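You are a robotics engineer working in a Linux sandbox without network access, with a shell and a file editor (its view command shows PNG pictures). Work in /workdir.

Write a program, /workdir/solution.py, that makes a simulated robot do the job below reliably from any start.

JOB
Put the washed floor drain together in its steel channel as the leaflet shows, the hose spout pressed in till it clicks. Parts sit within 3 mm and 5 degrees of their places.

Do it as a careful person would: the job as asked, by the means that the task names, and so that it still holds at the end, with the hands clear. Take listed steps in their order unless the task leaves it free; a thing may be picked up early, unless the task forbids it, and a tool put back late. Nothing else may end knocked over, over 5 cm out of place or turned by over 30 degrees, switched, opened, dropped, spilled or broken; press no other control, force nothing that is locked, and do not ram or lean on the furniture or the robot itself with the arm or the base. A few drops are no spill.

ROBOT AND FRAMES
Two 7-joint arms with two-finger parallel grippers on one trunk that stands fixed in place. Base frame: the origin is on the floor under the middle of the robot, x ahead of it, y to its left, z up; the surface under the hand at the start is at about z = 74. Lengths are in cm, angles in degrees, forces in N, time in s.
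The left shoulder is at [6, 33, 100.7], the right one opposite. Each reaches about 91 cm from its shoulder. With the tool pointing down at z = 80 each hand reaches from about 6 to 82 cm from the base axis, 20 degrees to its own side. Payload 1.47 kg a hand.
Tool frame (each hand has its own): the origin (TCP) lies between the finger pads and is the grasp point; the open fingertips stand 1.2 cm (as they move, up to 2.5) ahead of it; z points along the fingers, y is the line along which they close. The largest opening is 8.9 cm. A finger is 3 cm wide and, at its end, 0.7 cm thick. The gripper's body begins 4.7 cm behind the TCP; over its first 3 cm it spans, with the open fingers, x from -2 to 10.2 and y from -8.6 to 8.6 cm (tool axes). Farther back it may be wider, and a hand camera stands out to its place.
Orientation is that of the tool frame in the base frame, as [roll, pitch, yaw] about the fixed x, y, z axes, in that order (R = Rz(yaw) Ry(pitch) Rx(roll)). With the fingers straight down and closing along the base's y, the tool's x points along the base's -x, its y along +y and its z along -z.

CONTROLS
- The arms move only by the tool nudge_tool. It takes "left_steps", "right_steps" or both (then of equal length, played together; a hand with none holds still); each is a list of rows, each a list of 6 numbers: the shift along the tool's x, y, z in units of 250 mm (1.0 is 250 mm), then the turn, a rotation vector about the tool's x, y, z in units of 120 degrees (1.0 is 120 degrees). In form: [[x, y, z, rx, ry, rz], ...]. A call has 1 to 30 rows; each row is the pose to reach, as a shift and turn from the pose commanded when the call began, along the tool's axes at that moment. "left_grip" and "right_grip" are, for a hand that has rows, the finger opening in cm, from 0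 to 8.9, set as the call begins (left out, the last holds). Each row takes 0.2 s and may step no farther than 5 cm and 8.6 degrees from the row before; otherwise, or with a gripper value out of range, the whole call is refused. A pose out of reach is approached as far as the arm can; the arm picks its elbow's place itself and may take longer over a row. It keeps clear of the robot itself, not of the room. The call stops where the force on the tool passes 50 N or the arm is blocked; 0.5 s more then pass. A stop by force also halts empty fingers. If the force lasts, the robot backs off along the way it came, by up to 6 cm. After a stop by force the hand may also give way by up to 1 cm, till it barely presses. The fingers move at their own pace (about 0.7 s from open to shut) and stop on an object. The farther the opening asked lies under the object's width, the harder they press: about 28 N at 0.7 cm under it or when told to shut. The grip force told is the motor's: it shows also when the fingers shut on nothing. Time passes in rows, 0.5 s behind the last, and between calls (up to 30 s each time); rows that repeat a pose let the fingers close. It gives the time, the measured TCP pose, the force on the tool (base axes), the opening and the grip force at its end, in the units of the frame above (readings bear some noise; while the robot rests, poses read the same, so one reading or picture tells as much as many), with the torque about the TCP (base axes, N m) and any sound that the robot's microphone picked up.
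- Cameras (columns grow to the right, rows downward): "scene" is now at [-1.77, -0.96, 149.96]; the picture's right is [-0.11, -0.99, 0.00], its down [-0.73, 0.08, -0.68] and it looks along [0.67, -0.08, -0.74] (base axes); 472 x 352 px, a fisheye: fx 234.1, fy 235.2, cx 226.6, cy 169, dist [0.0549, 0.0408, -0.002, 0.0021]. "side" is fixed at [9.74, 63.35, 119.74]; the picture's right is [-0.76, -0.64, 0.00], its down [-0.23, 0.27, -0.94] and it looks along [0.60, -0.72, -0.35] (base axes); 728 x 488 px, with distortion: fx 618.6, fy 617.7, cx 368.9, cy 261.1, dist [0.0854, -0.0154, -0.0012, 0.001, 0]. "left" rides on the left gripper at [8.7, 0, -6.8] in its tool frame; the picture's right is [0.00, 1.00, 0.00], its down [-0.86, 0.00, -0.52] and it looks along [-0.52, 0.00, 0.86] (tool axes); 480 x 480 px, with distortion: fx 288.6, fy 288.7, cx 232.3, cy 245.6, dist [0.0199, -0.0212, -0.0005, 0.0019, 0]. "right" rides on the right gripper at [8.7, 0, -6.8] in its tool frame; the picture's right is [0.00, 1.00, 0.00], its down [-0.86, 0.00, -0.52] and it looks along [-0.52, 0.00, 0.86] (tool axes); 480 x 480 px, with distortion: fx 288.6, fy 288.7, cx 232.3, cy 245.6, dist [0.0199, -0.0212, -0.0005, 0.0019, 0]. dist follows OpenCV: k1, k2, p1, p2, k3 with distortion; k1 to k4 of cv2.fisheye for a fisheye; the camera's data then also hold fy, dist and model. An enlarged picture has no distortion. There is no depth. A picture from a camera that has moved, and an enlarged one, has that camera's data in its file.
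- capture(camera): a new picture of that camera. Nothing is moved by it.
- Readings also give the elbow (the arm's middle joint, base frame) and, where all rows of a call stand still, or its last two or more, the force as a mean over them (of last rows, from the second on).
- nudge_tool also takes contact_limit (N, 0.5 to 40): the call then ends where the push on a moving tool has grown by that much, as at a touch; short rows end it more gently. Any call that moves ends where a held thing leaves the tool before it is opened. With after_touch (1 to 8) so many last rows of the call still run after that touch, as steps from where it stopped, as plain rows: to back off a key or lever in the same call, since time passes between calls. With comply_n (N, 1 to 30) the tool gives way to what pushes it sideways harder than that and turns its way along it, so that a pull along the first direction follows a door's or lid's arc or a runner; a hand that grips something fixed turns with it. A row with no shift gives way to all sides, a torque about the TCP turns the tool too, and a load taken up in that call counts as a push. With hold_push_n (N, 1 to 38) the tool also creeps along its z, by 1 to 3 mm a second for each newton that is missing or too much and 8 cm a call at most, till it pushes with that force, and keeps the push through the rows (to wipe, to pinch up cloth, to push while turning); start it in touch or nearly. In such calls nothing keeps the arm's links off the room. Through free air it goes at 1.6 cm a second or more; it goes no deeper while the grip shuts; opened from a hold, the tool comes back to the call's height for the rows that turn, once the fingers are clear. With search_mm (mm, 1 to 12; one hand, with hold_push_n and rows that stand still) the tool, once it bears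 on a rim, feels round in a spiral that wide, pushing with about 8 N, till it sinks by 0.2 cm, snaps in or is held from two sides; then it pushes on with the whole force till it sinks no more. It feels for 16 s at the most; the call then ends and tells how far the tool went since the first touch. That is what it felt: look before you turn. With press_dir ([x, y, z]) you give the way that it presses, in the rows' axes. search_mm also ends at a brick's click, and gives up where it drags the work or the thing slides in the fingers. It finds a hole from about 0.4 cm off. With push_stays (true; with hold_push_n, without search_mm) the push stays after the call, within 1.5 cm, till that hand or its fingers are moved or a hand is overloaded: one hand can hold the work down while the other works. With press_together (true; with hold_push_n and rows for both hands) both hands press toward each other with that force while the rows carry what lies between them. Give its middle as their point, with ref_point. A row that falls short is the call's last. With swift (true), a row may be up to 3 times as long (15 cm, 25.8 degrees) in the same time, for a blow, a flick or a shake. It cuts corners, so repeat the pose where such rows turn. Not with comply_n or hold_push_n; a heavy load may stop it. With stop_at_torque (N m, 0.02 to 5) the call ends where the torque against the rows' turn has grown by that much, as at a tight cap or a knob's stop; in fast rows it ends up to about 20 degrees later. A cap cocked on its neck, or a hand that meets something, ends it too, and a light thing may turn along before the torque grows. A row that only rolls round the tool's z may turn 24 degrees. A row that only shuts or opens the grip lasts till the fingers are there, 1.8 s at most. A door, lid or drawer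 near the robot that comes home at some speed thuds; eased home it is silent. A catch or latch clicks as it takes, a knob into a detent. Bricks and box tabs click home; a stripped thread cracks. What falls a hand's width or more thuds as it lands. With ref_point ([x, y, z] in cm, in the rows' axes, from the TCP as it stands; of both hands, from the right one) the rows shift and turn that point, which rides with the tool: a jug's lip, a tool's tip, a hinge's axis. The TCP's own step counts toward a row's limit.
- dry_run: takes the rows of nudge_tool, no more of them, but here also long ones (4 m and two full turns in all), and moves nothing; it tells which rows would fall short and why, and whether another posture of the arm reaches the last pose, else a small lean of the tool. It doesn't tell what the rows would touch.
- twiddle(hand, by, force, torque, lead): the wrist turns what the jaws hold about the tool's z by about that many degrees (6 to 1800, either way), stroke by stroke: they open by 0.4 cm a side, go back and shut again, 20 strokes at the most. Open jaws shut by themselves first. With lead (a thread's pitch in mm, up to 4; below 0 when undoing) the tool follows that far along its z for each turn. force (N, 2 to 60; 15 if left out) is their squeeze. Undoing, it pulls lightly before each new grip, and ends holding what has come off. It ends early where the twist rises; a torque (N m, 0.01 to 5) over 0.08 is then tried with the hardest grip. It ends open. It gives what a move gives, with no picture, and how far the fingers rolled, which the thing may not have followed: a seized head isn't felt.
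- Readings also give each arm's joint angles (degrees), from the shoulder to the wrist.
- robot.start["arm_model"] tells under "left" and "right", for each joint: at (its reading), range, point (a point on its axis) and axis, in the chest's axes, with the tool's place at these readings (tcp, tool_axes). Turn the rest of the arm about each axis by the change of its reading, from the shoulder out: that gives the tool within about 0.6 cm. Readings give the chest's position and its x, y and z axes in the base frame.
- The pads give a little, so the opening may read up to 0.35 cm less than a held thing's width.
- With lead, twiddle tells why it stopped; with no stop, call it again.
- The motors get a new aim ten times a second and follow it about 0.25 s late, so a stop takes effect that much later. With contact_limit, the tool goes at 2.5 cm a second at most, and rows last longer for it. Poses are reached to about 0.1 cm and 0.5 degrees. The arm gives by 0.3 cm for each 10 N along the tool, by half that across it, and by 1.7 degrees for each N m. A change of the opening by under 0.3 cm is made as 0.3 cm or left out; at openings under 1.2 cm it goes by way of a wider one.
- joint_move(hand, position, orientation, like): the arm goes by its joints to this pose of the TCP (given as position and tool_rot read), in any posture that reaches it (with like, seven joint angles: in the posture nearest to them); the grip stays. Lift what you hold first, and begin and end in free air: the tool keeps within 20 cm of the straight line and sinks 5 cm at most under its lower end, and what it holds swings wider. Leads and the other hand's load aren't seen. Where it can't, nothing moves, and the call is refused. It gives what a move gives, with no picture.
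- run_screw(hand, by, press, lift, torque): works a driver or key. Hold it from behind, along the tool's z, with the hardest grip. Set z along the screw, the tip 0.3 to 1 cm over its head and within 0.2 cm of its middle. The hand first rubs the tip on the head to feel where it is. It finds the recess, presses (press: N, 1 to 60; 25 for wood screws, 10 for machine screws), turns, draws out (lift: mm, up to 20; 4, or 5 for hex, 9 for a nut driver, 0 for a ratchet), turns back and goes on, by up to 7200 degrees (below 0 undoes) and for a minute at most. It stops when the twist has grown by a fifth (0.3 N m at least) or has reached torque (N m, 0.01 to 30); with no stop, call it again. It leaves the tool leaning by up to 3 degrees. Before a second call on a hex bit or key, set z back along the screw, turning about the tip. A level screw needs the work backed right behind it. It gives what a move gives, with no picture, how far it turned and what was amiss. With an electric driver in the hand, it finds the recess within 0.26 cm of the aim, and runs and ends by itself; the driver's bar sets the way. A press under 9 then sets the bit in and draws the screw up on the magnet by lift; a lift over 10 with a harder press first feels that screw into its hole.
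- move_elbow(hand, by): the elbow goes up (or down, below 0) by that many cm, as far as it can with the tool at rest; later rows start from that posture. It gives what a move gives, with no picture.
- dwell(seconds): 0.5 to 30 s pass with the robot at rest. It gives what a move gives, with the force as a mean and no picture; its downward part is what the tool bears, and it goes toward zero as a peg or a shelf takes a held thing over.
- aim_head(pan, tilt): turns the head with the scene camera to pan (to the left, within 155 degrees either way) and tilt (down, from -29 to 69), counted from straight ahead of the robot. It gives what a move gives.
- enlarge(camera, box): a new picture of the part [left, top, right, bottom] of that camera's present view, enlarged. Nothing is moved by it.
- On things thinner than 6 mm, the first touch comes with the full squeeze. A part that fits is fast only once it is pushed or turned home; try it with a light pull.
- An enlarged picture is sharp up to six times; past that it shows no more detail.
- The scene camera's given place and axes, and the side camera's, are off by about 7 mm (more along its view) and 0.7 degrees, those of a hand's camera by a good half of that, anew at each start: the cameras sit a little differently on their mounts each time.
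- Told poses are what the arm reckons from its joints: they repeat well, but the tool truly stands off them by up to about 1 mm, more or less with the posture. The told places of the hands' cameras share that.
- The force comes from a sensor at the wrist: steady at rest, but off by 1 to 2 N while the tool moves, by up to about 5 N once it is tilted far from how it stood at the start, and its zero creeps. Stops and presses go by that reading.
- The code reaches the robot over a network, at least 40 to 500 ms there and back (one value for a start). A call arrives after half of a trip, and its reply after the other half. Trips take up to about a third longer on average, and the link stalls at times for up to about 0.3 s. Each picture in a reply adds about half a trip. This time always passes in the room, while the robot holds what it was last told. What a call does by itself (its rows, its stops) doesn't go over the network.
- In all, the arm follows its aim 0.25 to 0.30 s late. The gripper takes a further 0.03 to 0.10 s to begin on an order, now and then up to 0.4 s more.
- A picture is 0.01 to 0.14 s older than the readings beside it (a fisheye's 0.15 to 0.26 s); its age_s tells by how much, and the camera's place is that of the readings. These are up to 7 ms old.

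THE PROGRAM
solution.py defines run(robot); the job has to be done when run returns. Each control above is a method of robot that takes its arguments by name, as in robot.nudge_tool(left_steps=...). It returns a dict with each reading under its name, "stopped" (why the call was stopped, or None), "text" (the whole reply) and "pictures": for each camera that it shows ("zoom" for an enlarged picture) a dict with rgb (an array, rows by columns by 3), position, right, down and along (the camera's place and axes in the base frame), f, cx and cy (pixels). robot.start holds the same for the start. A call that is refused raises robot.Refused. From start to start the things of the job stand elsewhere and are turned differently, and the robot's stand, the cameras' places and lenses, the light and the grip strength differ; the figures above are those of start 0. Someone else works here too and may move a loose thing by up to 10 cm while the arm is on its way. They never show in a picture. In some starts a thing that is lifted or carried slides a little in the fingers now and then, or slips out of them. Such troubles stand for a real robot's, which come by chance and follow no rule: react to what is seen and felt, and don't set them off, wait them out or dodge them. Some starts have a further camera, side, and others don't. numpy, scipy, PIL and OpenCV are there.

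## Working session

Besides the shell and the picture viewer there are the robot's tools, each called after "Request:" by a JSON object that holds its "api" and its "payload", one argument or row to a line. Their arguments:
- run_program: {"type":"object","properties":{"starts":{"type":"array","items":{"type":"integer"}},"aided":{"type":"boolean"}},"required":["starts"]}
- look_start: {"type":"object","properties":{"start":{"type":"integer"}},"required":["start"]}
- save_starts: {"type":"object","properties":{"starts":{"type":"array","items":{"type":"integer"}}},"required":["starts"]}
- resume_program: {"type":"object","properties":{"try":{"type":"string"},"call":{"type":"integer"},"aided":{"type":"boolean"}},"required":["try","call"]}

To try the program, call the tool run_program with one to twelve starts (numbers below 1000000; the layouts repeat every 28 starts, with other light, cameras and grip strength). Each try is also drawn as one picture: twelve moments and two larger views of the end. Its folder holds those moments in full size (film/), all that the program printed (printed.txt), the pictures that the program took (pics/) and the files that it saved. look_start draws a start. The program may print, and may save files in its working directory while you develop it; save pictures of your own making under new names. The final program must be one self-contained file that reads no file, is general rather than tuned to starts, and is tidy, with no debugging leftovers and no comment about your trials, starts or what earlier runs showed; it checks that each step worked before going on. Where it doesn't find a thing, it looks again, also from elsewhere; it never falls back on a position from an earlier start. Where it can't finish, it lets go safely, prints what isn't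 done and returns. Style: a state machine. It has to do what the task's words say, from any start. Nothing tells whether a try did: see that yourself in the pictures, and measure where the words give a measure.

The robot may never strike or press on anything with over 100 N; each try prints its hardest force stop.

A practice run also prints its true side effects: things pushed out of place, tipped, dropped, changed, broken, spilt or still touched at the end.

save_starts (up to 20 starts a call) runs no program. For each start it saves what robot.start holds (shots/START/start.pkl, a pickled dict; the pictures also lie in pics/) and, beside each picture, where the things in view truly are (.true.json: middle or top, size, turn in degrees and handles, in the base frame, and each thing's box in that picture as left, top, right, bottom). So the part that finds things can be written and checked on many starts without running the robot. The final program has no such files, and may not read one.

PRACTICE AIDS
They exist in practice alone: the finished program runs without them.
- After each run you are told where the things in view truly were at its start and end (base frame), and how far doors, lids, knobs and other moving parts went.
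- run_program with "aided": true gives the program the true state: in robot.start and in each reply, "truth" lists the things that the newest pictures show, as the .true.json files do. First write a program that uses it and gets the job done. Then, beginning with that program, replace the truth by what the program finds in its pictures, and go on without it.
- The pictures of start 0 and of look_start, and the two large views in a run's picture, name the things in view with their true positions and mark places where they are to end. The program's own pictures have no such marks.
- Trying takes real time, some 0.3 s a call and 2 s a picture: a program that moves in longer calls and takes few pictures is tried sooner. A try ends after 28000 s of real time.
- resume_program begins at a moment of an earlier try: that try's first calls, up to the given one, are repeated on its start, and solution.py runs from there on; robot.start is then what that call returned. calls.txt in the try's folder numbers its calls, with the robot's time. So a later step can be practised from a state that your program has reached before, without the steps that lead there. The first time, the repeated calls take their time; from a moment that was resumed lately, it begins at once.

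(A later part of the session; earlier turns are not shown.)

```bash
cd /workdir; ls dev dev/src; wc -l dev/src/*; cat dev/src/10_geometry.py dev/src/20_gripper.py
```

```text
dev:
cams0.pkl
cr.pkl
e1.py
e2.py
e3.py
e4.py
e5.py
e6.py
e7.py
e8.py
e9.py
geo0.py
lib0.py
lib1.py
lib2.py
m1.pkl
m1.py
m1b.pkl
m1b.py
m1c.pkl
m1c.py
m2.py
m3.py
m4.py
m5.py
metro.py
s1.py
s2.py
sheet.py
src
t1.py
t2.py
t3.py
t4.py

dev/src:
10_geometry.py
20_gripper.py
25_parts.py
30_vision.py
40_planning.py
  217 dev/src/10_geometry.py
   38 dev/src/20_gripper.py
  117 dev/src/25_parts.py
  216 dev/src/30_vision.py
  181 dev/src/40_planning.py
  769 total
"""Puts the floor drain together: seal, odour trap, dip tube, hair basket, two combs, grate, spout.

Every thing is known by its shape. The hand cameras find it, a planner chooses hand and grip, and a
state machine takes each part through find, pick, (hand over,) seat, press and verify.
Lengths are in cm, angles in degrees, forces in N; a pose is a 4 x 4 matrix.
"""
from dataclasses import dataclass, field
from functools import lru_cache
from itertools import product

import cv2
import numpy as np
from numpy.linalg import inv, norm
from scipy.spatial import cKDTree
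from scipy.spatial.distance import cdist
from scipy.spatial.transform import Rotation

# ---------------------------------------------------------------- geometry

UP = np.array([0.0, 0.0, 1.0])
SIDES = (-1, 1)


def pose(R=np.eye(3), p=(0, 0, 0)):
    T = np.eye(4)
    T[:3, :3], T[:3, 3] = R, p
    return T


def shift(*p):
    return pose(p=np.ravel(p))


def turn(axis, angle):
    return pose(Rotation.from_euler(axis, angle, degrees=True).as_matrix())


def twist(v):
    """The pose that shifts by v[:3] and turns by the rotation vector v[3:] (radians)."""
    return pose(Rotation.from_rotvec(v[3:]).as_matrix(), v[:3])


def put(T, points):
    """Points in the frame that T is given in; T may be a stack of poses."""
    points = np.asarray(points, float)
    origin = T[..., :3, 3] if points.ndim == 1 else T[..., None, :3, 3]
    return points @ np.swapaxes(T[..., :3, :3], -1, -2) + origin


def unit(v):
    return v / np.maximum(norm(v, axis=-1, keepdims=True), 1e-9)


def angle_between(a, b):
    return np.degrees(np.arccos(np.clip((unit(a) * unit(b)).sum(-1), -1, 1)))


def rotation_vector(A, B):
    """The turn from pose A to pose B, in degrees about A's axes."""
    return Rotation.from_matrix(A[:3, :3].T @ B[:3, :3]).as_rotvec(degrees=True)


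def aim(heading, lean=0):
    """A tool that points down with its camera toward heading, the fingers leaning that way too."""
    return turn('z', heading) @ turn('y', -lean) @ turn('x', 180)


def steps(a, b, spacing):
    return np.linspace(a, b, int(np.ceil(np.max(np.abs(np.subtract(b, a))) / spacing)) + 1)


# ---------------------------------------------------------------- shapes

def block(x, y, z0, z1, at=(0, 0), bore=0):
    return at[0] - x, at[1] - y, z0, at[0] + x, at[1] + y, z1, bore


def rectangle(x, y, z, at=(0, 0)):
    corners = [(at[0] + a * x, at[1] + b * y, z) for a, b in ((-1, -1), (1, -1), (1, 1), (-1, 1))]
    return list(zip(corners, corners[1:] + corners[:1]))


def uprights(x, y, z0, z1, at=(0, 0)):
    return [(a, (*a[:2], z1)) for a, _ in rectangle(x, y, z0, at)]


class Shape:
    """A body made of a (radius, height) profile turned about z and of blocks; lines are its straight edges."""

    def __init__(self, profile=(), blocks=(), lines=(), spacing=0.25):
        profile = np.array(profile, float).reshape(-1, 2)
        self.segments = np.c_[profile[:-1], profile[1:]]
        self.blocks = np.array(blocks, float).reshape(-1, 7)
        self.cloud = np.vstack(list(self._surface(spacing)))
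        self.tree = cKDTree(self.cloud)
        self.middle, self.half = (self.cloud.min(0) + self.cloud.max(0)) / 2, np.ptp(self.cloud, axis=0) / 2
        self.radius = norm(self.cloud - self.middle, axis=1).max()
        self.sparse = self.cloud[np.unique(np.round(self.cloud / 0.8), axis=0, return_index=True)[1]]
        a = np.radians(np.arange(0, 360, 7.5))
        edges = [(np.c_[r * np.cos(a), r * np.sin(a), z + 0 * a], np.c_[-np.sin(a), np.cos(a), 0 * a])
                 for r, z in np.unique(profile, axis=0) if r > 0]
        edges += [self._line(*line, 1.75 * spacing) for line in np.array(lines, float)]
        self.edges = [np.vstack(column) for column in zip(*edges)]

    def _surface(self, spacing):
        for r0, z0, r1, z1 in self.segments:
            for r, z in steps((r0, z0), (r1, z1), spacing):
                a = np.linspace(0, 2 * np.pi, int(2 * np.pi * r / spacing) + 1, endpoint=False)
                yield np.c_[r * np.cos(a), r * np.sin(a), z + 0 * a]
        for b in self.blocks:
            grid = np.stack(np.meshgrid(*[steps(b[i], b[i + 3], spacing) for i in range(3)]), -1).reshape(-1, 3)
            yield grid[((grid == b[:3]) | (grid == b[3:6])).any(1) & (norm(grid[:, :2], axis=1) >= b[6])]

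    @staticmethod
    def _line(a, b, spacing):
        n = max(2, int(norm(b - a) / spacing))
        return a + (np.arange(n)[:, None] + 0.5) / n * (b - a), np.tile(unit(b - a), (n, 1))

    def outline(self, eye):
        """The edge points that show from eye, with their tangents."""
        edges = [self.edges]
        for r0, z0, r1, z1 in self.segments:
            if z1 - z0 > 0.35:
                grazing = (r0 + (r1 - r0) / (z1 - z0) * (eye[2] - z0)) / max(norm(eye[:2]), 1e-6)
                for side in SIDES if abs(grazing) < 1 else ():
                    a = np.arctan2(eye[1], eye[0]) + side * np.arccos(grazing)
                    ends = np.array([(r * np.cos(a), r * np.sin(a), z) for r, z in ((r0, z0), (r1, z1))])
                    edges.append(self._line(*ends, 0.25))
        points, tangents = (np.vstack(column) for column in zip(*edges))
        shown = self.cast(eye, unit(points - eye)) > norm(points - eye, axis=1) - 0.08
        return points[shown], tangents[shown]

    def room(self, centres, radii, limit):
        """How far each ball stays from the surface, told up to limit."""
        room = np.full(radii.shape, float(limit))
        near = (np.abs(centres - self.middle) - self.half).max(-1) < radii + limit
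        for group in (near & (radii < 1.05), near & (radii >= 1.05)):
            if group.any():
                distance = self.tree.query(centres[group], distance_upper_bound=radii[group].max() + limit, eps=0.03)[0]
                room[group] = np.minimum(distance - radii[group], limit)
        return room

    def cast(self, eye, rays):
        """How far each ray from eye goes till it meets the body."""
        (x, y, z), (u, v, w) = eye, rays.T[..., None]
        r0, z0, r1, z1 = self.segments.T
        flat = np.abs(z1 - z0) < 1e-3
        with np.errstate(all='ignore'):
            t = (z0[flat] - z) / w
            r = np.hypot(x + t * u, y + t * v)
            hits = [np.where((r - r0[flat]) * (r - r1[flat]) <= 0, t, -1)]
            slope = ((r1 - r0) / (z1 - z0))[~flat]
            r = r0[~flat] + slope * (z - z0[~flat])
            a, b, c = u * u + v * v - (slope * w) ** 2, x * u + y * v - r * slope * w, x * x + y * y - r * r
            for side in SIDES:
                t = (side * np.sqrt(b * b - a * c) - b) / a
                hits.append(np.where((z + t * w - z0[~flat]) * (z + t * w - z1[~flat]) <= 0, t, -1))
            near, far = -np.inf, np.inf
            for i, d in enumerate((u, v, w)):
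                t0, t1 = (self.blocks[:, i] - eye[i]) / d, (self.blocks[:, i + 3] - eye[i]) / d
                near, far = np.maximum(near, np.minimum(t0, t1)), np.minimum(far, np.maximum(t0, t1))
            hits.append(np.where((near < far) & (np.hypot(x + near * u, y + near * v) >= self.blocks[:, 6]), near, -1))
        hits = np.hstack(hits)
        return np.where(hits > 0, hits, np.inf).min(1)


def channel_shape():
    lines = (rectangle(15, 6, 10.65) + rectangle(15, 6, 7.05) + uprights(15, 6, 7.05, 10.65)
             + rectangle(14.85, 5.85, 10.65) + rectangle(14.6, 5.6, 10.35) + rectangle(13.75, 5.6, 7.45))
    blocks = [block(15, 6, 7.05, 7.45, bore=4.8)]
    for s in SIDES:
        blocks += [block(15, 0.075, 7.05, 10.65, (0, s * 5.925)), block(15, 0.2, 7.05, 10.35, (0, s * 5.8)),
                   block(0.075, 6, 7.05, 10.65, (s * 14.925, 0)), block(0.2, 6, 7.05, 10.35, (s * 14.8, 0)),
                   block(0.625, 6, 7.05, 9.95, (s * 14.375, 0))]
        lines += [((s * x, -5.6, 9.95), (s * x, 5.6, 9.95)) for x in (13.75, 14.6)]
    for s, t in product(SIDES, SIDES):
        blocks += [block(0.4, 0.4, 0, 7.05, (s * 12.5, t * 4.7)), block(1.15, 1.15, 0, 0.8, (s * 12.5, t * 4.7))]
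        for side in SIDES:
            inner, outer = s * 8.8 + side * 0.745, s * 8.8 + side * 1.03
            lines += [((inner, t * 5.1, 7.45), (inner, t * 5.1, 9.35)), ((outer, t * 5.1, 7.45), (outer, t * 5.1, 9.6))]
    sump = [(2.85, 4.85), (2.85, 0.75), (2.45, 0.75), (2.45, 5.1), (2.6, 5.25), (4.8, 5.25), (4.8, 7.45)]
    return Shape([(5.2, 7.05), (5.2, 4.85)] + sump, blocks, lines)


def comb_shape():
    blocks = [block(0.7, 5.55, 0, 0.28), block(0.7, 1, 0, 2.25)]
    lines = rectangle(0.7, 5.55, 0) + uprights(0.7, 5.55, 0, 2.05) + rectangle(0.7, 1, 2.25) + uprights(0.7, 1, 0.28, 2.25)
    for s in SIDES:
        blocks.append(block(0.7, 0.175, 0, 2.05, (0, s * 5.375)))
        lines += rectangle(0.7, 0.175, 2.05, (0, s * 5.375))
        for x in (-0.7, 0.7):
            lines += [((x, s, 0.28), (x, s * 5.2, 0.28)), ((x, s * 5.2, 0.28), (x, s * 5.2, 2.05))]
        blocks += [block(0.13, 0.13, 0, 1.95, (0, s * (1.5 + 0.64 * i))) for i in range(6)]
    return Shape((), blocks, lines)


def grate_shape():
    lines = rectangle(14.52, 5.52, 0.3) + rectangle(14.52, 5.52, 0)
    for s, t, i, edge in product(SIDES, SIDES, range(10), (-0.21, 0.21)):
        x = s * (3.2 + 1.05 * i) + edge
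        lines.append(((x, t * 1.7, 0.3), (x, t * 3.2, 0.3)))
    collar = [(2, 0.3), (2, 1.9), (1.9, 2), (1.65, 2), (1.5, 1.85), (1.5, 0)]
    return Shape(collar, [block(14.52, 5.52, 0, 0.3, bore=1.5)], lines)


CHANNEL, COMB, GRATE = channel_shape(), comb_shape(), grate_shape()
SEAL = Shape([(2.1, 0), (2.3, 0), (2.4, 0.1), (2.4, 1.6), (2.9, 1.6), (2.9, 2.3), (2.8, 2.4), (2.3, 2.4), (2.1, 2.2),
              (2.1, 0)])
TRAP = Shape([(0, 0), (1.9, 0), (2.05, 0.15), (2.05, 4.4), (2.7, 4.4), (2.7, 5.16), (2.6, 5.26), (1.96, 5.26),
              (1.76, 5.06), (1.76, 0.3), (0, 0.3)])
TUBE = Shape([(0.9, 0), (1.2, 0), (1.2, 2.3), (1.7, 3.2), (1.7, 4), (2.6, 4), (2.6, 4.7), (2.5, 4.8), (1.7, 4.8),
              (1.5, 4.6), (1.5, 3.2), (0.9, 2.3), (0.9, 0)])
BASKET = Shape([(0, 0), (1.45, 0), (1.45, 0.75), (2.7, 0.75), (2.7, 1.8), (2.46, 1.8), (2.46, 0.93), (1.2, 0.93),
                (1.2, 0.2), (0.38, 0.2), (0.38, 1.72), (0.7, 1.72), (0.7, 2.6), (0.6, 2.7), (0, 2.7)])
SPOUT = Shape([(0.9, 0), (1.3, 0), (1.45, 0.15), (1.45, 1.2), (2.1, 1.2), (2.1, 1.9), (1.9, 2.1), (1.55, 2.1),
               (1.45, 3.3), (1.3, 4.5), (1.15, 5.7), (0.9, 5.7), (0.9, 0)])
LEAFLET = Shape((), [block(14.85, 21, -0.3, 0)], rectangle(14.85, 21, 0), spacing=0.6)


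# ---------------------------------------------------------------- the gripper

WIDEST = 8.9
CAMERA = pose(np.array([[0, -0.8563, -0.5164], [1, 0, 0], [0, -0.5164, 0.8563]]), (8.7, 0, -6.8))


def fingertip(width):
    """How far the fingertips stand ahead of the tool's origin at this opening."""
    return np.sqrt(30.25 - (width / 2 - 0.9) ** 2) - 3


@lru_cache(None)
def gripper(width):
    """The gripper, its camera and the wrist as balls (x, y, z, radius) in the tool's frame."""
    tip, half = fingertip(width), width / 2
    elbow = np.interp(width, (0, 5.8, 8.9), (4.2, 6.7, 7.7)), np.interp(width, (0, 5.8, 8.9), (-4, -5.4, -6.8))
    rods = [((0.5, 0, -9), (0, 0, -14), 3.4), ((0, 0, -15), (0, 0, -26), 4.1), ((3.5, 0, -13), (8, 0, -9), 1),
            ((-4.3, -1, -9.5), (-4.3, 1, -9.5), 1.7), ((-4.3, -1, -11), (-4.3, 1, -11), 1.7),
            ((8.7, 0, -7.7), (8.7, 0, -9), 2.1), ((0.5, -3.3, -8.5), (0.5, 3.3, -8.5), 2.9)]
    rods += [((x, -4.4, -5.5), (x, 4.4, -5.5), 1) for x in (-1.3, 0.5, 2.3)]
    for s in SIDES:
        rods += [((x, s * (half + 0.33), tip - 0.34), (x, s * (half + 0.33), tip - 3.8), 0.33) for x in (-1.2, -0.6, 0, 0.6, 1.2)]
        rods += [((x, s * (half + 0.87), tip - 1), (x, s * (half + 0.87), tip - 3.8), 0.43) for x in (-0.4, 0.4)]
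        for x in (-0.6, 0.6):
            rods += [((x, s * (half + 0.8), tip - 4.5), (x, s * elbow[0], elbow[1]), 0.85)]
    return np.array([(*p, r) for a, b, r in rods for p in steps(a, b, max(r, 0.5))])


def placed(balls, T):
    """Balls carried along to pose T, or to each of a stack of poses."""
    centres = put(T, balls[:, :3])
    return np.concatenate([centres, np.broadcast_to(balls[:, 3:], centres.shape[:-1] + (1,))], -1)


def gap(a, b):
    return (cdist(a[:, :3], b[:, :3]) - a[:, 3:] - b[:, 3]).min()
```

```bash
cd /workdir; cat dev/src/25_parts.py dev/src/30_vision.py
```

```text
# ---------------------------------------------------------------- the parts and how to hold them

@dataclass
class Hold:
    """A place to pinch a part: the pads close along frame's y onto its origin; lean 0 comes down frame's z."""
    frame: np.ndarray
    width: float
    leans: tuple = range(-165, 181, 15)
    final: bool = False
    cost: float = 0


@dataclass
class Grip:
    """The tool's pose in a part's frame, with the part's width there; a final grip may bring it to its seat."""
    pose: np.ndarray
    width: float
    final: bool = False
    cost: float = 0

    @property
    def opening(self):
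        return min(WIDEST, self.width + 1.8)


@dataclass
class Kind:
    name: str
    shape: Shape
    colour: str
    tilts: tuple                # the tilts at which it can lie on a level surface
    spin: int = 0               # the turn about z that leaves it alike; 0 if it is round
    seats: tuple = ()           # its poses in the finished drain, in the channel's frame
    holds: tuple = ()
    mouth: float = 0            # how far above its seat it first meets its guide
    entry: float = 0            # how far above its seat it goes without force
    pusher: tuple = None        # for a tight fit: the opening and the height at which the fingertips push on it
    clicks: bool = False

    def spins(self):
        return np.array([turn('z', a) for a in range(0, 360, self.spin or 15)])

    def resting(self, tilt, heading):
        """Its pose when it lies at this tilt with its middle over the origin."""
        T = turn('z', heading) @ turn('y', tilt)
        return shift(*-put(T, self.shape.middle)[:2], -put(T, self.shape.cloud)[:, 2].min()) @ T

    def rests(self, tilts=None):
        step = 20 if self.shape.radius < 5 else 7.5
        return [self.resting(tilt, heading) for tilt in tilts or self.tilts
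                for heading in np.arange(0, 360 if tilt % 180 else self.spin or 1, step)]

    def levelled(self, T):
        """A round part's pose turned about its own axis so that its y lies level."""
        return T if self.spin else T @ turn('z', np.degrees(np.arctan2(-T[2, 1], -T[2, 0])))

    def grips(self):
        """All grips that its holds allow, the firmest first."""
        grips = []
        for hold in self.holds:
            for lean, depth, aside in product(hold.leans, (1.4, 1, 0.7, 0.45, 0.25), (0, -0.7, 0.7)):
                T = hold.frame @ aim(0, lean) @ shift(aside, 0, depth - fingertip(hold.width))
                final = hold.final and abs(lean) <= 50
                cost = hold.cost + 0.5 * (1.4 - depth) + 0.3 * abs(aside) + final * (abs(lean) / 30) ** 1.5
                grips.append(Grip(T, hold.width, final, cost))
        return sorted(grips, key=lambda grip: grip.cost)


TOP = (0, -8, 8, -15, 15, -22, 22, -30, 30, 38, 45, 50)
FLANK = tuple(s * a for s in SIDES for a in range(60, 181, 15))
FOOT = tuple(180 + a for a in TOP)
ACROSS, ON_EDGE = turn('z', 90), turn('x', 90) @ turn('y', 90)

KINDS = {kind.name: kind for kind in (
    Kind('leaflet', LEAFLET, 'grey', (-63,)),
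    Kind('channel', CHANNEL, 'grey', (0,), 180),
    Kind('seal', SEAL, 'black', (0, 72, 180), 0, (shift(0, 0, 3.68),), mouth=1.6, entry=1.15, pusher=(4.4, 2.4), holds=(
        *[Hold(shift(0, s * 2.18, 1.9), 1.4, TOP, final=True) for s in SIDES],
        *[Hold(shift(0, s * 1.93, 0.4), 0.9, FOOT) for s in SIDES],
        Hold(shift(2.2, 0, 1.2) @ ON_EDGE, 2.4, range(-30, 31, 15), cost=1))),
    Kind('odour trap', TRAP, 'blue', (0, 81, 180), 0, (shift(0, 0, 1.68),), mouth=4.4, holds=(
        Hold(shift(0, 0, 4.9), 5.4, TOP + FLANK, final=True), Hold(shift(0, 0, 2), 4.1, FLANK),
        Hold(shift(0, 0, 0.8), 4.1, FOOT))),
    Kind('dip tube', TUBE, 'grey', (0, 71, 180), 0, (shift(0, 0, 2.94),), mouth=4, holds=(
        Hold(shift(0, 0, 4.45), 5.2, TOP + FLANK, final=True), Hold(shift(0, 0, 0.7), 2.4, FLANK))),
    Kind('hair basket', BASKET, 'green', (0, 90, 156, 180), 0, (shift(0, 0, 6.99),), mouth=0.75, holds=(
        Hold(shift(0, 0, 1.35), 5.4, TOP + FLANK, final=True), Hold(shift(0, 0, 2.25), 1.4, TOP, final=True, cost=0.8))),
    Kind('hair comb', COMB, 'yellow', (0, 90, 180), 180, (shift(-8.8, 0, 7.47), shift(8.8, 0, 7.47)), mouth=3.2, holds=(
        Hold(shift(0, 0, 1.7) @ ACROSS, 1.4, TOP + (60,), final=True),
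        *[Hold(shift(0, 0, 1.5) @ turn('y', skew) @ ACROSS, 1.4, TOP, cost=2 + abs(skew) / 10) for skew in (-22, -12, 12, 22)],
        Hold(shift(0, 5.1, 0.8) @ ACROSS, 1.4, TOP + FOOT, cost=1),
        *[Hold(shift(0, s * 5.1, 1.03) @ ON_EDGE, 2.05, TOP, cost=1) for s in SIDES])),
    Kind('grate', GRATE, 'grey', (0,), 180, (shift(0, 0, 9.97),), mouth=0.7, holds=tuple(
        Hold(shift(0, 0, 1.4) @ turn('z', a), 4, TOP, final=True) for a in range(0, 180, 15))),
    Kind('hose spout', SPOUT, 'grey', (0, 58, 104, 180), 0, (shift(0, 0, 10.8),), mouth=1.2, entry=0.4,
         pusher=(3.3, 2.1), clicks=True, holds=(
        Hold(shift(0, 0, 1.65), 4.2, (0, -8, 8), final=True), Hold(shift(0, 0, 0.2), 2.9, FLANK))),
)}
ORDER = ('seal', 'odour trap', 'dip tube', 'hair basket', 'hair comb', 'hair comb', 'grate', 'hose spout')


@dataclass(eq=False)
class Thing:
    kind: Kind
    pose: np.ndarray = None
    seat: np.ndarray = None     # its place in the channel's frame, once one is taken
    done: bool = False

    @property
    def shape(self):
        return self.kind.shape

    @property
    def middle(self):
        return put(self.pose, self.shape.middle)


# ---------------------------------------------------------------- seeing

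# Warmth and greenness of each colour, counted from the table's own.
TINTS = {'grey': (-0.24, -0.025), 'blue': (-1.2, 0.08), 'green': (-0.24, 0.56), 'yellow': (0.85, 0.34)}
COARSE, FINE = (0.3, 0.2, 0.2, 0.14, 0.1), (0.1, 0.07, 0.05, 0.035, 0.025, 0.025)
# How far a fit may stray from its guess: three shifts (cm), three turns (radians).
ON_TABLE, LOOSE = (1, 1, 0.01, 0.005, 0.005, 0.3), (1, 1, 1, 0.3, 0.3, 0.3)


def ramp(x, low, high):
    return np.clip((x - low) / (high - low), 0, 1)


def doubled(x, y):
    """A direction as a vector of twice its angle, so that opposite directions agree."""
    return np.stack([x * x - y * y, 2 * x * y], -1)


@dataclass
class Camera:
    """What is learnt about a hand's camera: how it sits on its mount and how the table looks to it."""
    mount: np.ndarray = field(default_factory=lambda: np.eye(4))
    table_tint: np.ndarray = None


class View:
    """A pinhole picture, with the balls of the grippers that may hide things in it."""

    def __init__(self, rgb, told, focus, centre, camera, balls):
        self.rgb, self.told, self.focus, self.centre = rgb, told, focus, np.array(centre, float)
        self.camera, self.balls = camera, balls
        self.size = np.array(rgb.shape[1::-1])
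        soft = cv2.GaussianBlur(np.sqrt(rgb.astype(np.float32) + 4) * 16, (0, 0), 0.9)
        self.slopes = [cv2.Scharr(soft, cv2.CV_32F, *d) / 32 for d in ((1, 0), (0, 1))]

    @classmethod
    def of(cls, picture, camera, balls):
        axes = Rotation.from_matrix(np.array([picture[k] for k in ('right', 'down', 'along')], float).T)
        told = pose(axes.as_matrix(), picture['position'])
        return cls(picture['rgb'], told, picture['f'], (picture['cx'], picture['cy']), camera, balls)

    @property
    def T(self):
        return self.told @ self.camera.mount

    @property
    def eye(self):
        return self.T[:3, 3]

    def project(self, points):
        local = put(inv(self.T), points)
        return local[..., :2] / np.maximum(local[..., 2:], 0.1) * self.focus + self.centre

    def rays(self, pixels):
        flat = (pixels - self.centre) / self.focus
        return unit(np.concatenate([flat, np.ones_like(flat[..., :1])], -1)) @ self.T[:3, :3].T

    def scale(self, point):
        """Pixels to the cm at this point."""
        return self.focus / max(put(inv(self.T), point)[2], 1)

    def shrunk(self, factor):
        size = np.round(self.size * min(factor, 1)).astype(int)
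        k = size / self.size
        rgb = cv2.resize(self.rgb, tuple(size), interpolation=cv2.INTER_AREA)
        return View(rgb, self.told, self.focus * k.mean(), (self.centre + 0.5) * k - 0.5, self.camera, self.balls)

    def tint(self):
        """Warmth, greenness and brightness of every pixel."""
        r, g, b = np.moveaxis(np.log(cv2.GaussianBlur(self.rgb.astype(np.float32), (0, 0), 0.7) + 8), -1, 0)
        return np.stack([r - b, g - (r + b) / 2], -1), (r + g + b) / 3

    def likeness(self, colour):
        """How well each pixel matches a colour, from 0 to 1."""
        tint, light = self.tint()
        tint, light = tint - self.camera.table_tint, light - np.percentile(light, 70)
        if colour == 'black':
            return ramp(light, -0.6, -1) * ramp(norm(tint - TINTS['grey'], axis=-1), 0.4, 0.25)
        wanted = np.array(TINTS[colour])
        along = tint @ wanted / (wanted @ wanted)
        across = norm(tint - along[..., None] * wanted, axis=-1)
        if colour == 'grey':
            return ramp(along, 0.3, 0.7) * ramp(along, 2.6, 2) * ramp(across, 0.2, 0.12)
        return ramp(along, 0.25, 0.5) * ramp(across, 0.6 * norm(wanted), 0.4 * norm(wanted))

    def depth(self, shape, T, rays):
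        """The distance to a shape along each ray."""
        return shape.cast(put(inv(T), self.eye), rays.reshape(-1, 3) @ T[:3, :3]).reshape(rays.shape[:-1])

    def covered(self, things=()):
        """Which pixels show a gripper or one of these things."""
        mask = np.zeros(self.rgb.shape[:2], np.uint8)
        for ball in self.balls[put(inv(self.T), self.balls[:, :3])[:, 2] > self.balls[:, 3] + 0.5]:
            centre, radius = self.project(ball[:3]), 1.1 * ball[3] * self.scale(ball[:3])
            cv2.circle(mask, tuple(int(v) for v in centre), int(radius) + 1, 1, -1)
        rays = self.rays(np.stack(np.meshgrid(*[np.arange(1, n, 3) for n in self.size]), -1))
        for thing in things:
            hit = np.isfinite(self.depth(thing.shape, thing.pose, rays)).astype(np.uint8)
            mask |= cv2.dilate(cv2.resize(hit, tuple(self.size), interpolation=cv2.INTER_NEAREST), np.ones((3, 3)))
        return mask > 0

    def outline(self, shape, T, others=None):
        """A shape's edge points, their pixels and the normals there; with others, only those in plain sight."""
        points, tangents = shape.outline(put(inv(T), self.eye))
        points, tangents = put(T, points), tangents @ T[:3, :3].T
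        pixels = self.project(points)
        along = (self.project(points + 0.01 * tangents) - pixels) * 100
        keep = norm(along, axis=1) > 0.3 * self.scale(put(T, shape.middle))
        if others is not None:
            keep &= ((pixels > 4) & (pixels < self.size - 5)).all(1)
            keep[keep] = in_sight(self.eye, points[keep], self.balls, others)
        return points[keep], pixels[keep], unit(along[keep]) @ np.array([[0, 1], [-1, 0]])

    def nearest_edges(self, pixels, normals, blur):
        """The offset to the picture's edges along each normal, and how surely there is one within blur pixels."""
        offsets = np.arange(-int(3 * blur + 3), int(3 * blur + 3) + 1)
        at = (pixels[:, None] + offsets[:, None] * normals[:, None]).astype(np.float32)
        gx, gy = (cv2.remap(slope, at[..., 0], at[..., 1], cv2.INTER_LINEAR) for slope in self.slopes)
        nx, ny = normals.T[..., None, None]
        across, along = norm(gx * nx + gy * ny, axis=2), norm(gy * nx - gx * ny, axis=2)
        before, here, after = across[:, :-2], across[:, 1:-1], across[:, 2:]
        peak = (here > before) & (here >= after) & (here > 2 * along[:, 1:-1])
        offset = offsets[1:-1] + peak * 0.5 * (before - after) / np.minimum(before - 2 * here + after, -1e-6)
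        weight = peak * here ** 2 / (here ** 2 + 16) * np.exp(-0.5 * (offset / blur) ** 2)
        total = weight.sum(1)
        return (weight * offset).sum(1) / (total + 1e-9), total / (total + 0.3)


def in_sight(eye, points, balls, things):
    """Which points are hidden from eye by none of the balls and none of the things."""
    rays, distance = unit(points - eye), norm(points - eye, axis=1)
    away = balls[:, :3] - eye
    away, radius = away[norm(away, axis=1) > balls[:, 3]], balls[norm(away, axis=1) > balls[:, 3], 3]
    along = rays @ away.T
    shown = ~((along > 0) & (along < distance[:, None]) & ((away ** 2).sum(1) - along ** 2 < (radius + 0.08) ** 2)).any(1)
    for thing in things:
        to = put(thing.pose, thing.shape.middle) - eye
        near = shown & (to @ to - (rays @ to) ** 2 < thing.shape.radius ** 2)
        shown[near] = thing.shape.cast(put(inv(thing.pose), eye), rays[near] @ thing.pose[:3, :3]) > distance[near] - 0.1
    return shown


def fit(shape, T, views, others=(), spread=ON_TABLE, blurs=COARSE + FINE, axes=np.eye(3), camera=None):
    """Draws a pose onto the edges in the views; returns it and how much of its outline the pictures bear out.

    spread counts along axes. If a camera is given, its mount is fitted along with the pose.
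    """
    middle, frame = put(T, shape.middle), np.kron(np.eye(4), axes)
    prior = frame @ np.diag(np.r_[spread, [0.5] * 3, [0.01] * 3] ** -2.0) @ frame.T
    x, now, support = np.zeros(12), T, 0
    mount = camera.mount if camera else None
    for blur in blurs:
        H, g, found = prior.copy(), -prior @ x, []
        for view in views:
            points, pixels, normals = view.outline(shape, now, others)
            if len(points) < 12:
                continue
            sigma = max(0.7, blur * view.scale(middle))
            offset, sure = view.nearest_edges(pixels, normals, sigma)
            local = put(inv(view.T), points)
            push = np.c_[normals, -(normals * local[:, :2]).sum(1) / local[:, 2]] * view.focus / local[:, 2:]
            world = push @ view.T[:3, :3].T
            J = np.c_[world, np.cross(points - middle - x[:3], world), -push, -np.cross(local, push)]
            J[:, 6:] *= camera is not None
            weight = sure * 20 / max(len(points), 100) / sigma ** 2
            H, g = H + J.T @ (J * weight[:, None]), g + J.T @ (weight * offset)
            found.append(sure)
        x += np.linalg.solve(H, g)
        now = shift(middle) @ twist(x[:6]) @ shift(-middle) @ T
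        support = np.concatenate(found).mean() if found else 0
        if camera:
            camera.mount = mount @ twist(x[6:])
    return now, support


class Matcher:
    """Slides drawings of one kind of thing over a shrunk view, and scores colour and edges together."""

    def __init__(self, view, kind, near, masked=()):
        self.shape = kind.shape
        self.view = view = view.shrunk(np.interp(self.shape.radius, (3, 6, 17), (6, 4.5, 2)) / view.scale(near))
        gx, gy = view.slopes
        edges = doubled(gx, gy).sum(2) / ((gx ** 2 + gy ** 2).sum(2) + 25)[..., None]
        self.maps = np.dstack([view.likeness(kind.colour), cv2.GaussianBlur(edges, (0, 0), 0.6)]).astype(np.float32)
        self.maps[view.covered(masked)] = 0.3, 0, 0

    def spots(self, area, count):
        """The points of a grid around which the colour is densest."""
        seen = cv2.remap(self.maps[..., 0], *np.moveaxis(self.view.project(area), -1, 0).astype(np.float32), cv2.INTER_LINEAR)
        sigma = 0.4 * self.shape.radius / norm(area[0, 1] - area[0, 0])
        heap = cv2.GaussianBlur(seen, (0, 0), sigma) - 0.6 * cv2.GaussianBlur(seen, (0, 0), 2 * sigma)
        peaks = (heap == cv2.dilate(heap, np.ones((2 * int(sigma) + 1,) * 2))) & (heap > 0.13)
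        return area[peaks][np.argsort(-heap[peaks])[:count]]

    def match(self, T, reach, normal=UP):
        """The best score within reach of pose T in the plane with this normal, and the pose that has it."""
        view, middle = self.view, put(T, self.shape.middle)
        pixels = view.project(put(T, self.shape.sparse))
        low, high = np.floor(pixels.min(0)).astype(int) - 6, np.ceil(pixels.max(0)).astype(int) + 7
        if (high - low).max() > 250:
            return 0, T
        grid = np.stack(np.meshgrid(*map(np.arange, low, high)), -1)
        inside = np.isfinite(view.depth(self.shape, T, view.rays(grid))).astype(np.float32)
        ring = cv2.dilate(inside, np.ones((5, 5))) - inside
        drawing = np.zeros(inside.shape + (3,), np.float32)
        drawing[..., 0] = inside / (inside.sum() + 1) - ring / (ring.sum() + 1)
        _, pixels, normals = view.outline(self.shape, T)
        column, row = np.clip(np.round(pixels).astype(int) - low, 0, high - low - 1).T
        np.add.at(drawing[..., 1:], (row, column), 1.5 * doubled(*normals.T) / max(len(row), 1))
        margin = int(reach * view.scale(middle))
        window = cv2.warpAffine(self.maps, np.c_[np.eye(2), margin - low], tuple(high - low + 2 * margin), borderValue=(0.3, 0, 0))
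        _, score, _, best = cv2.minMaxLoc(cv2.matchTemplate(window, drawing, cv2.TM_CCORR))
        ray = view.rays(view.project(middle) + best - margin)
        return score, shift(view.eye + ray * ((middle - view.eye) @ normal) / (ray @ normal) - middle) @ T
```

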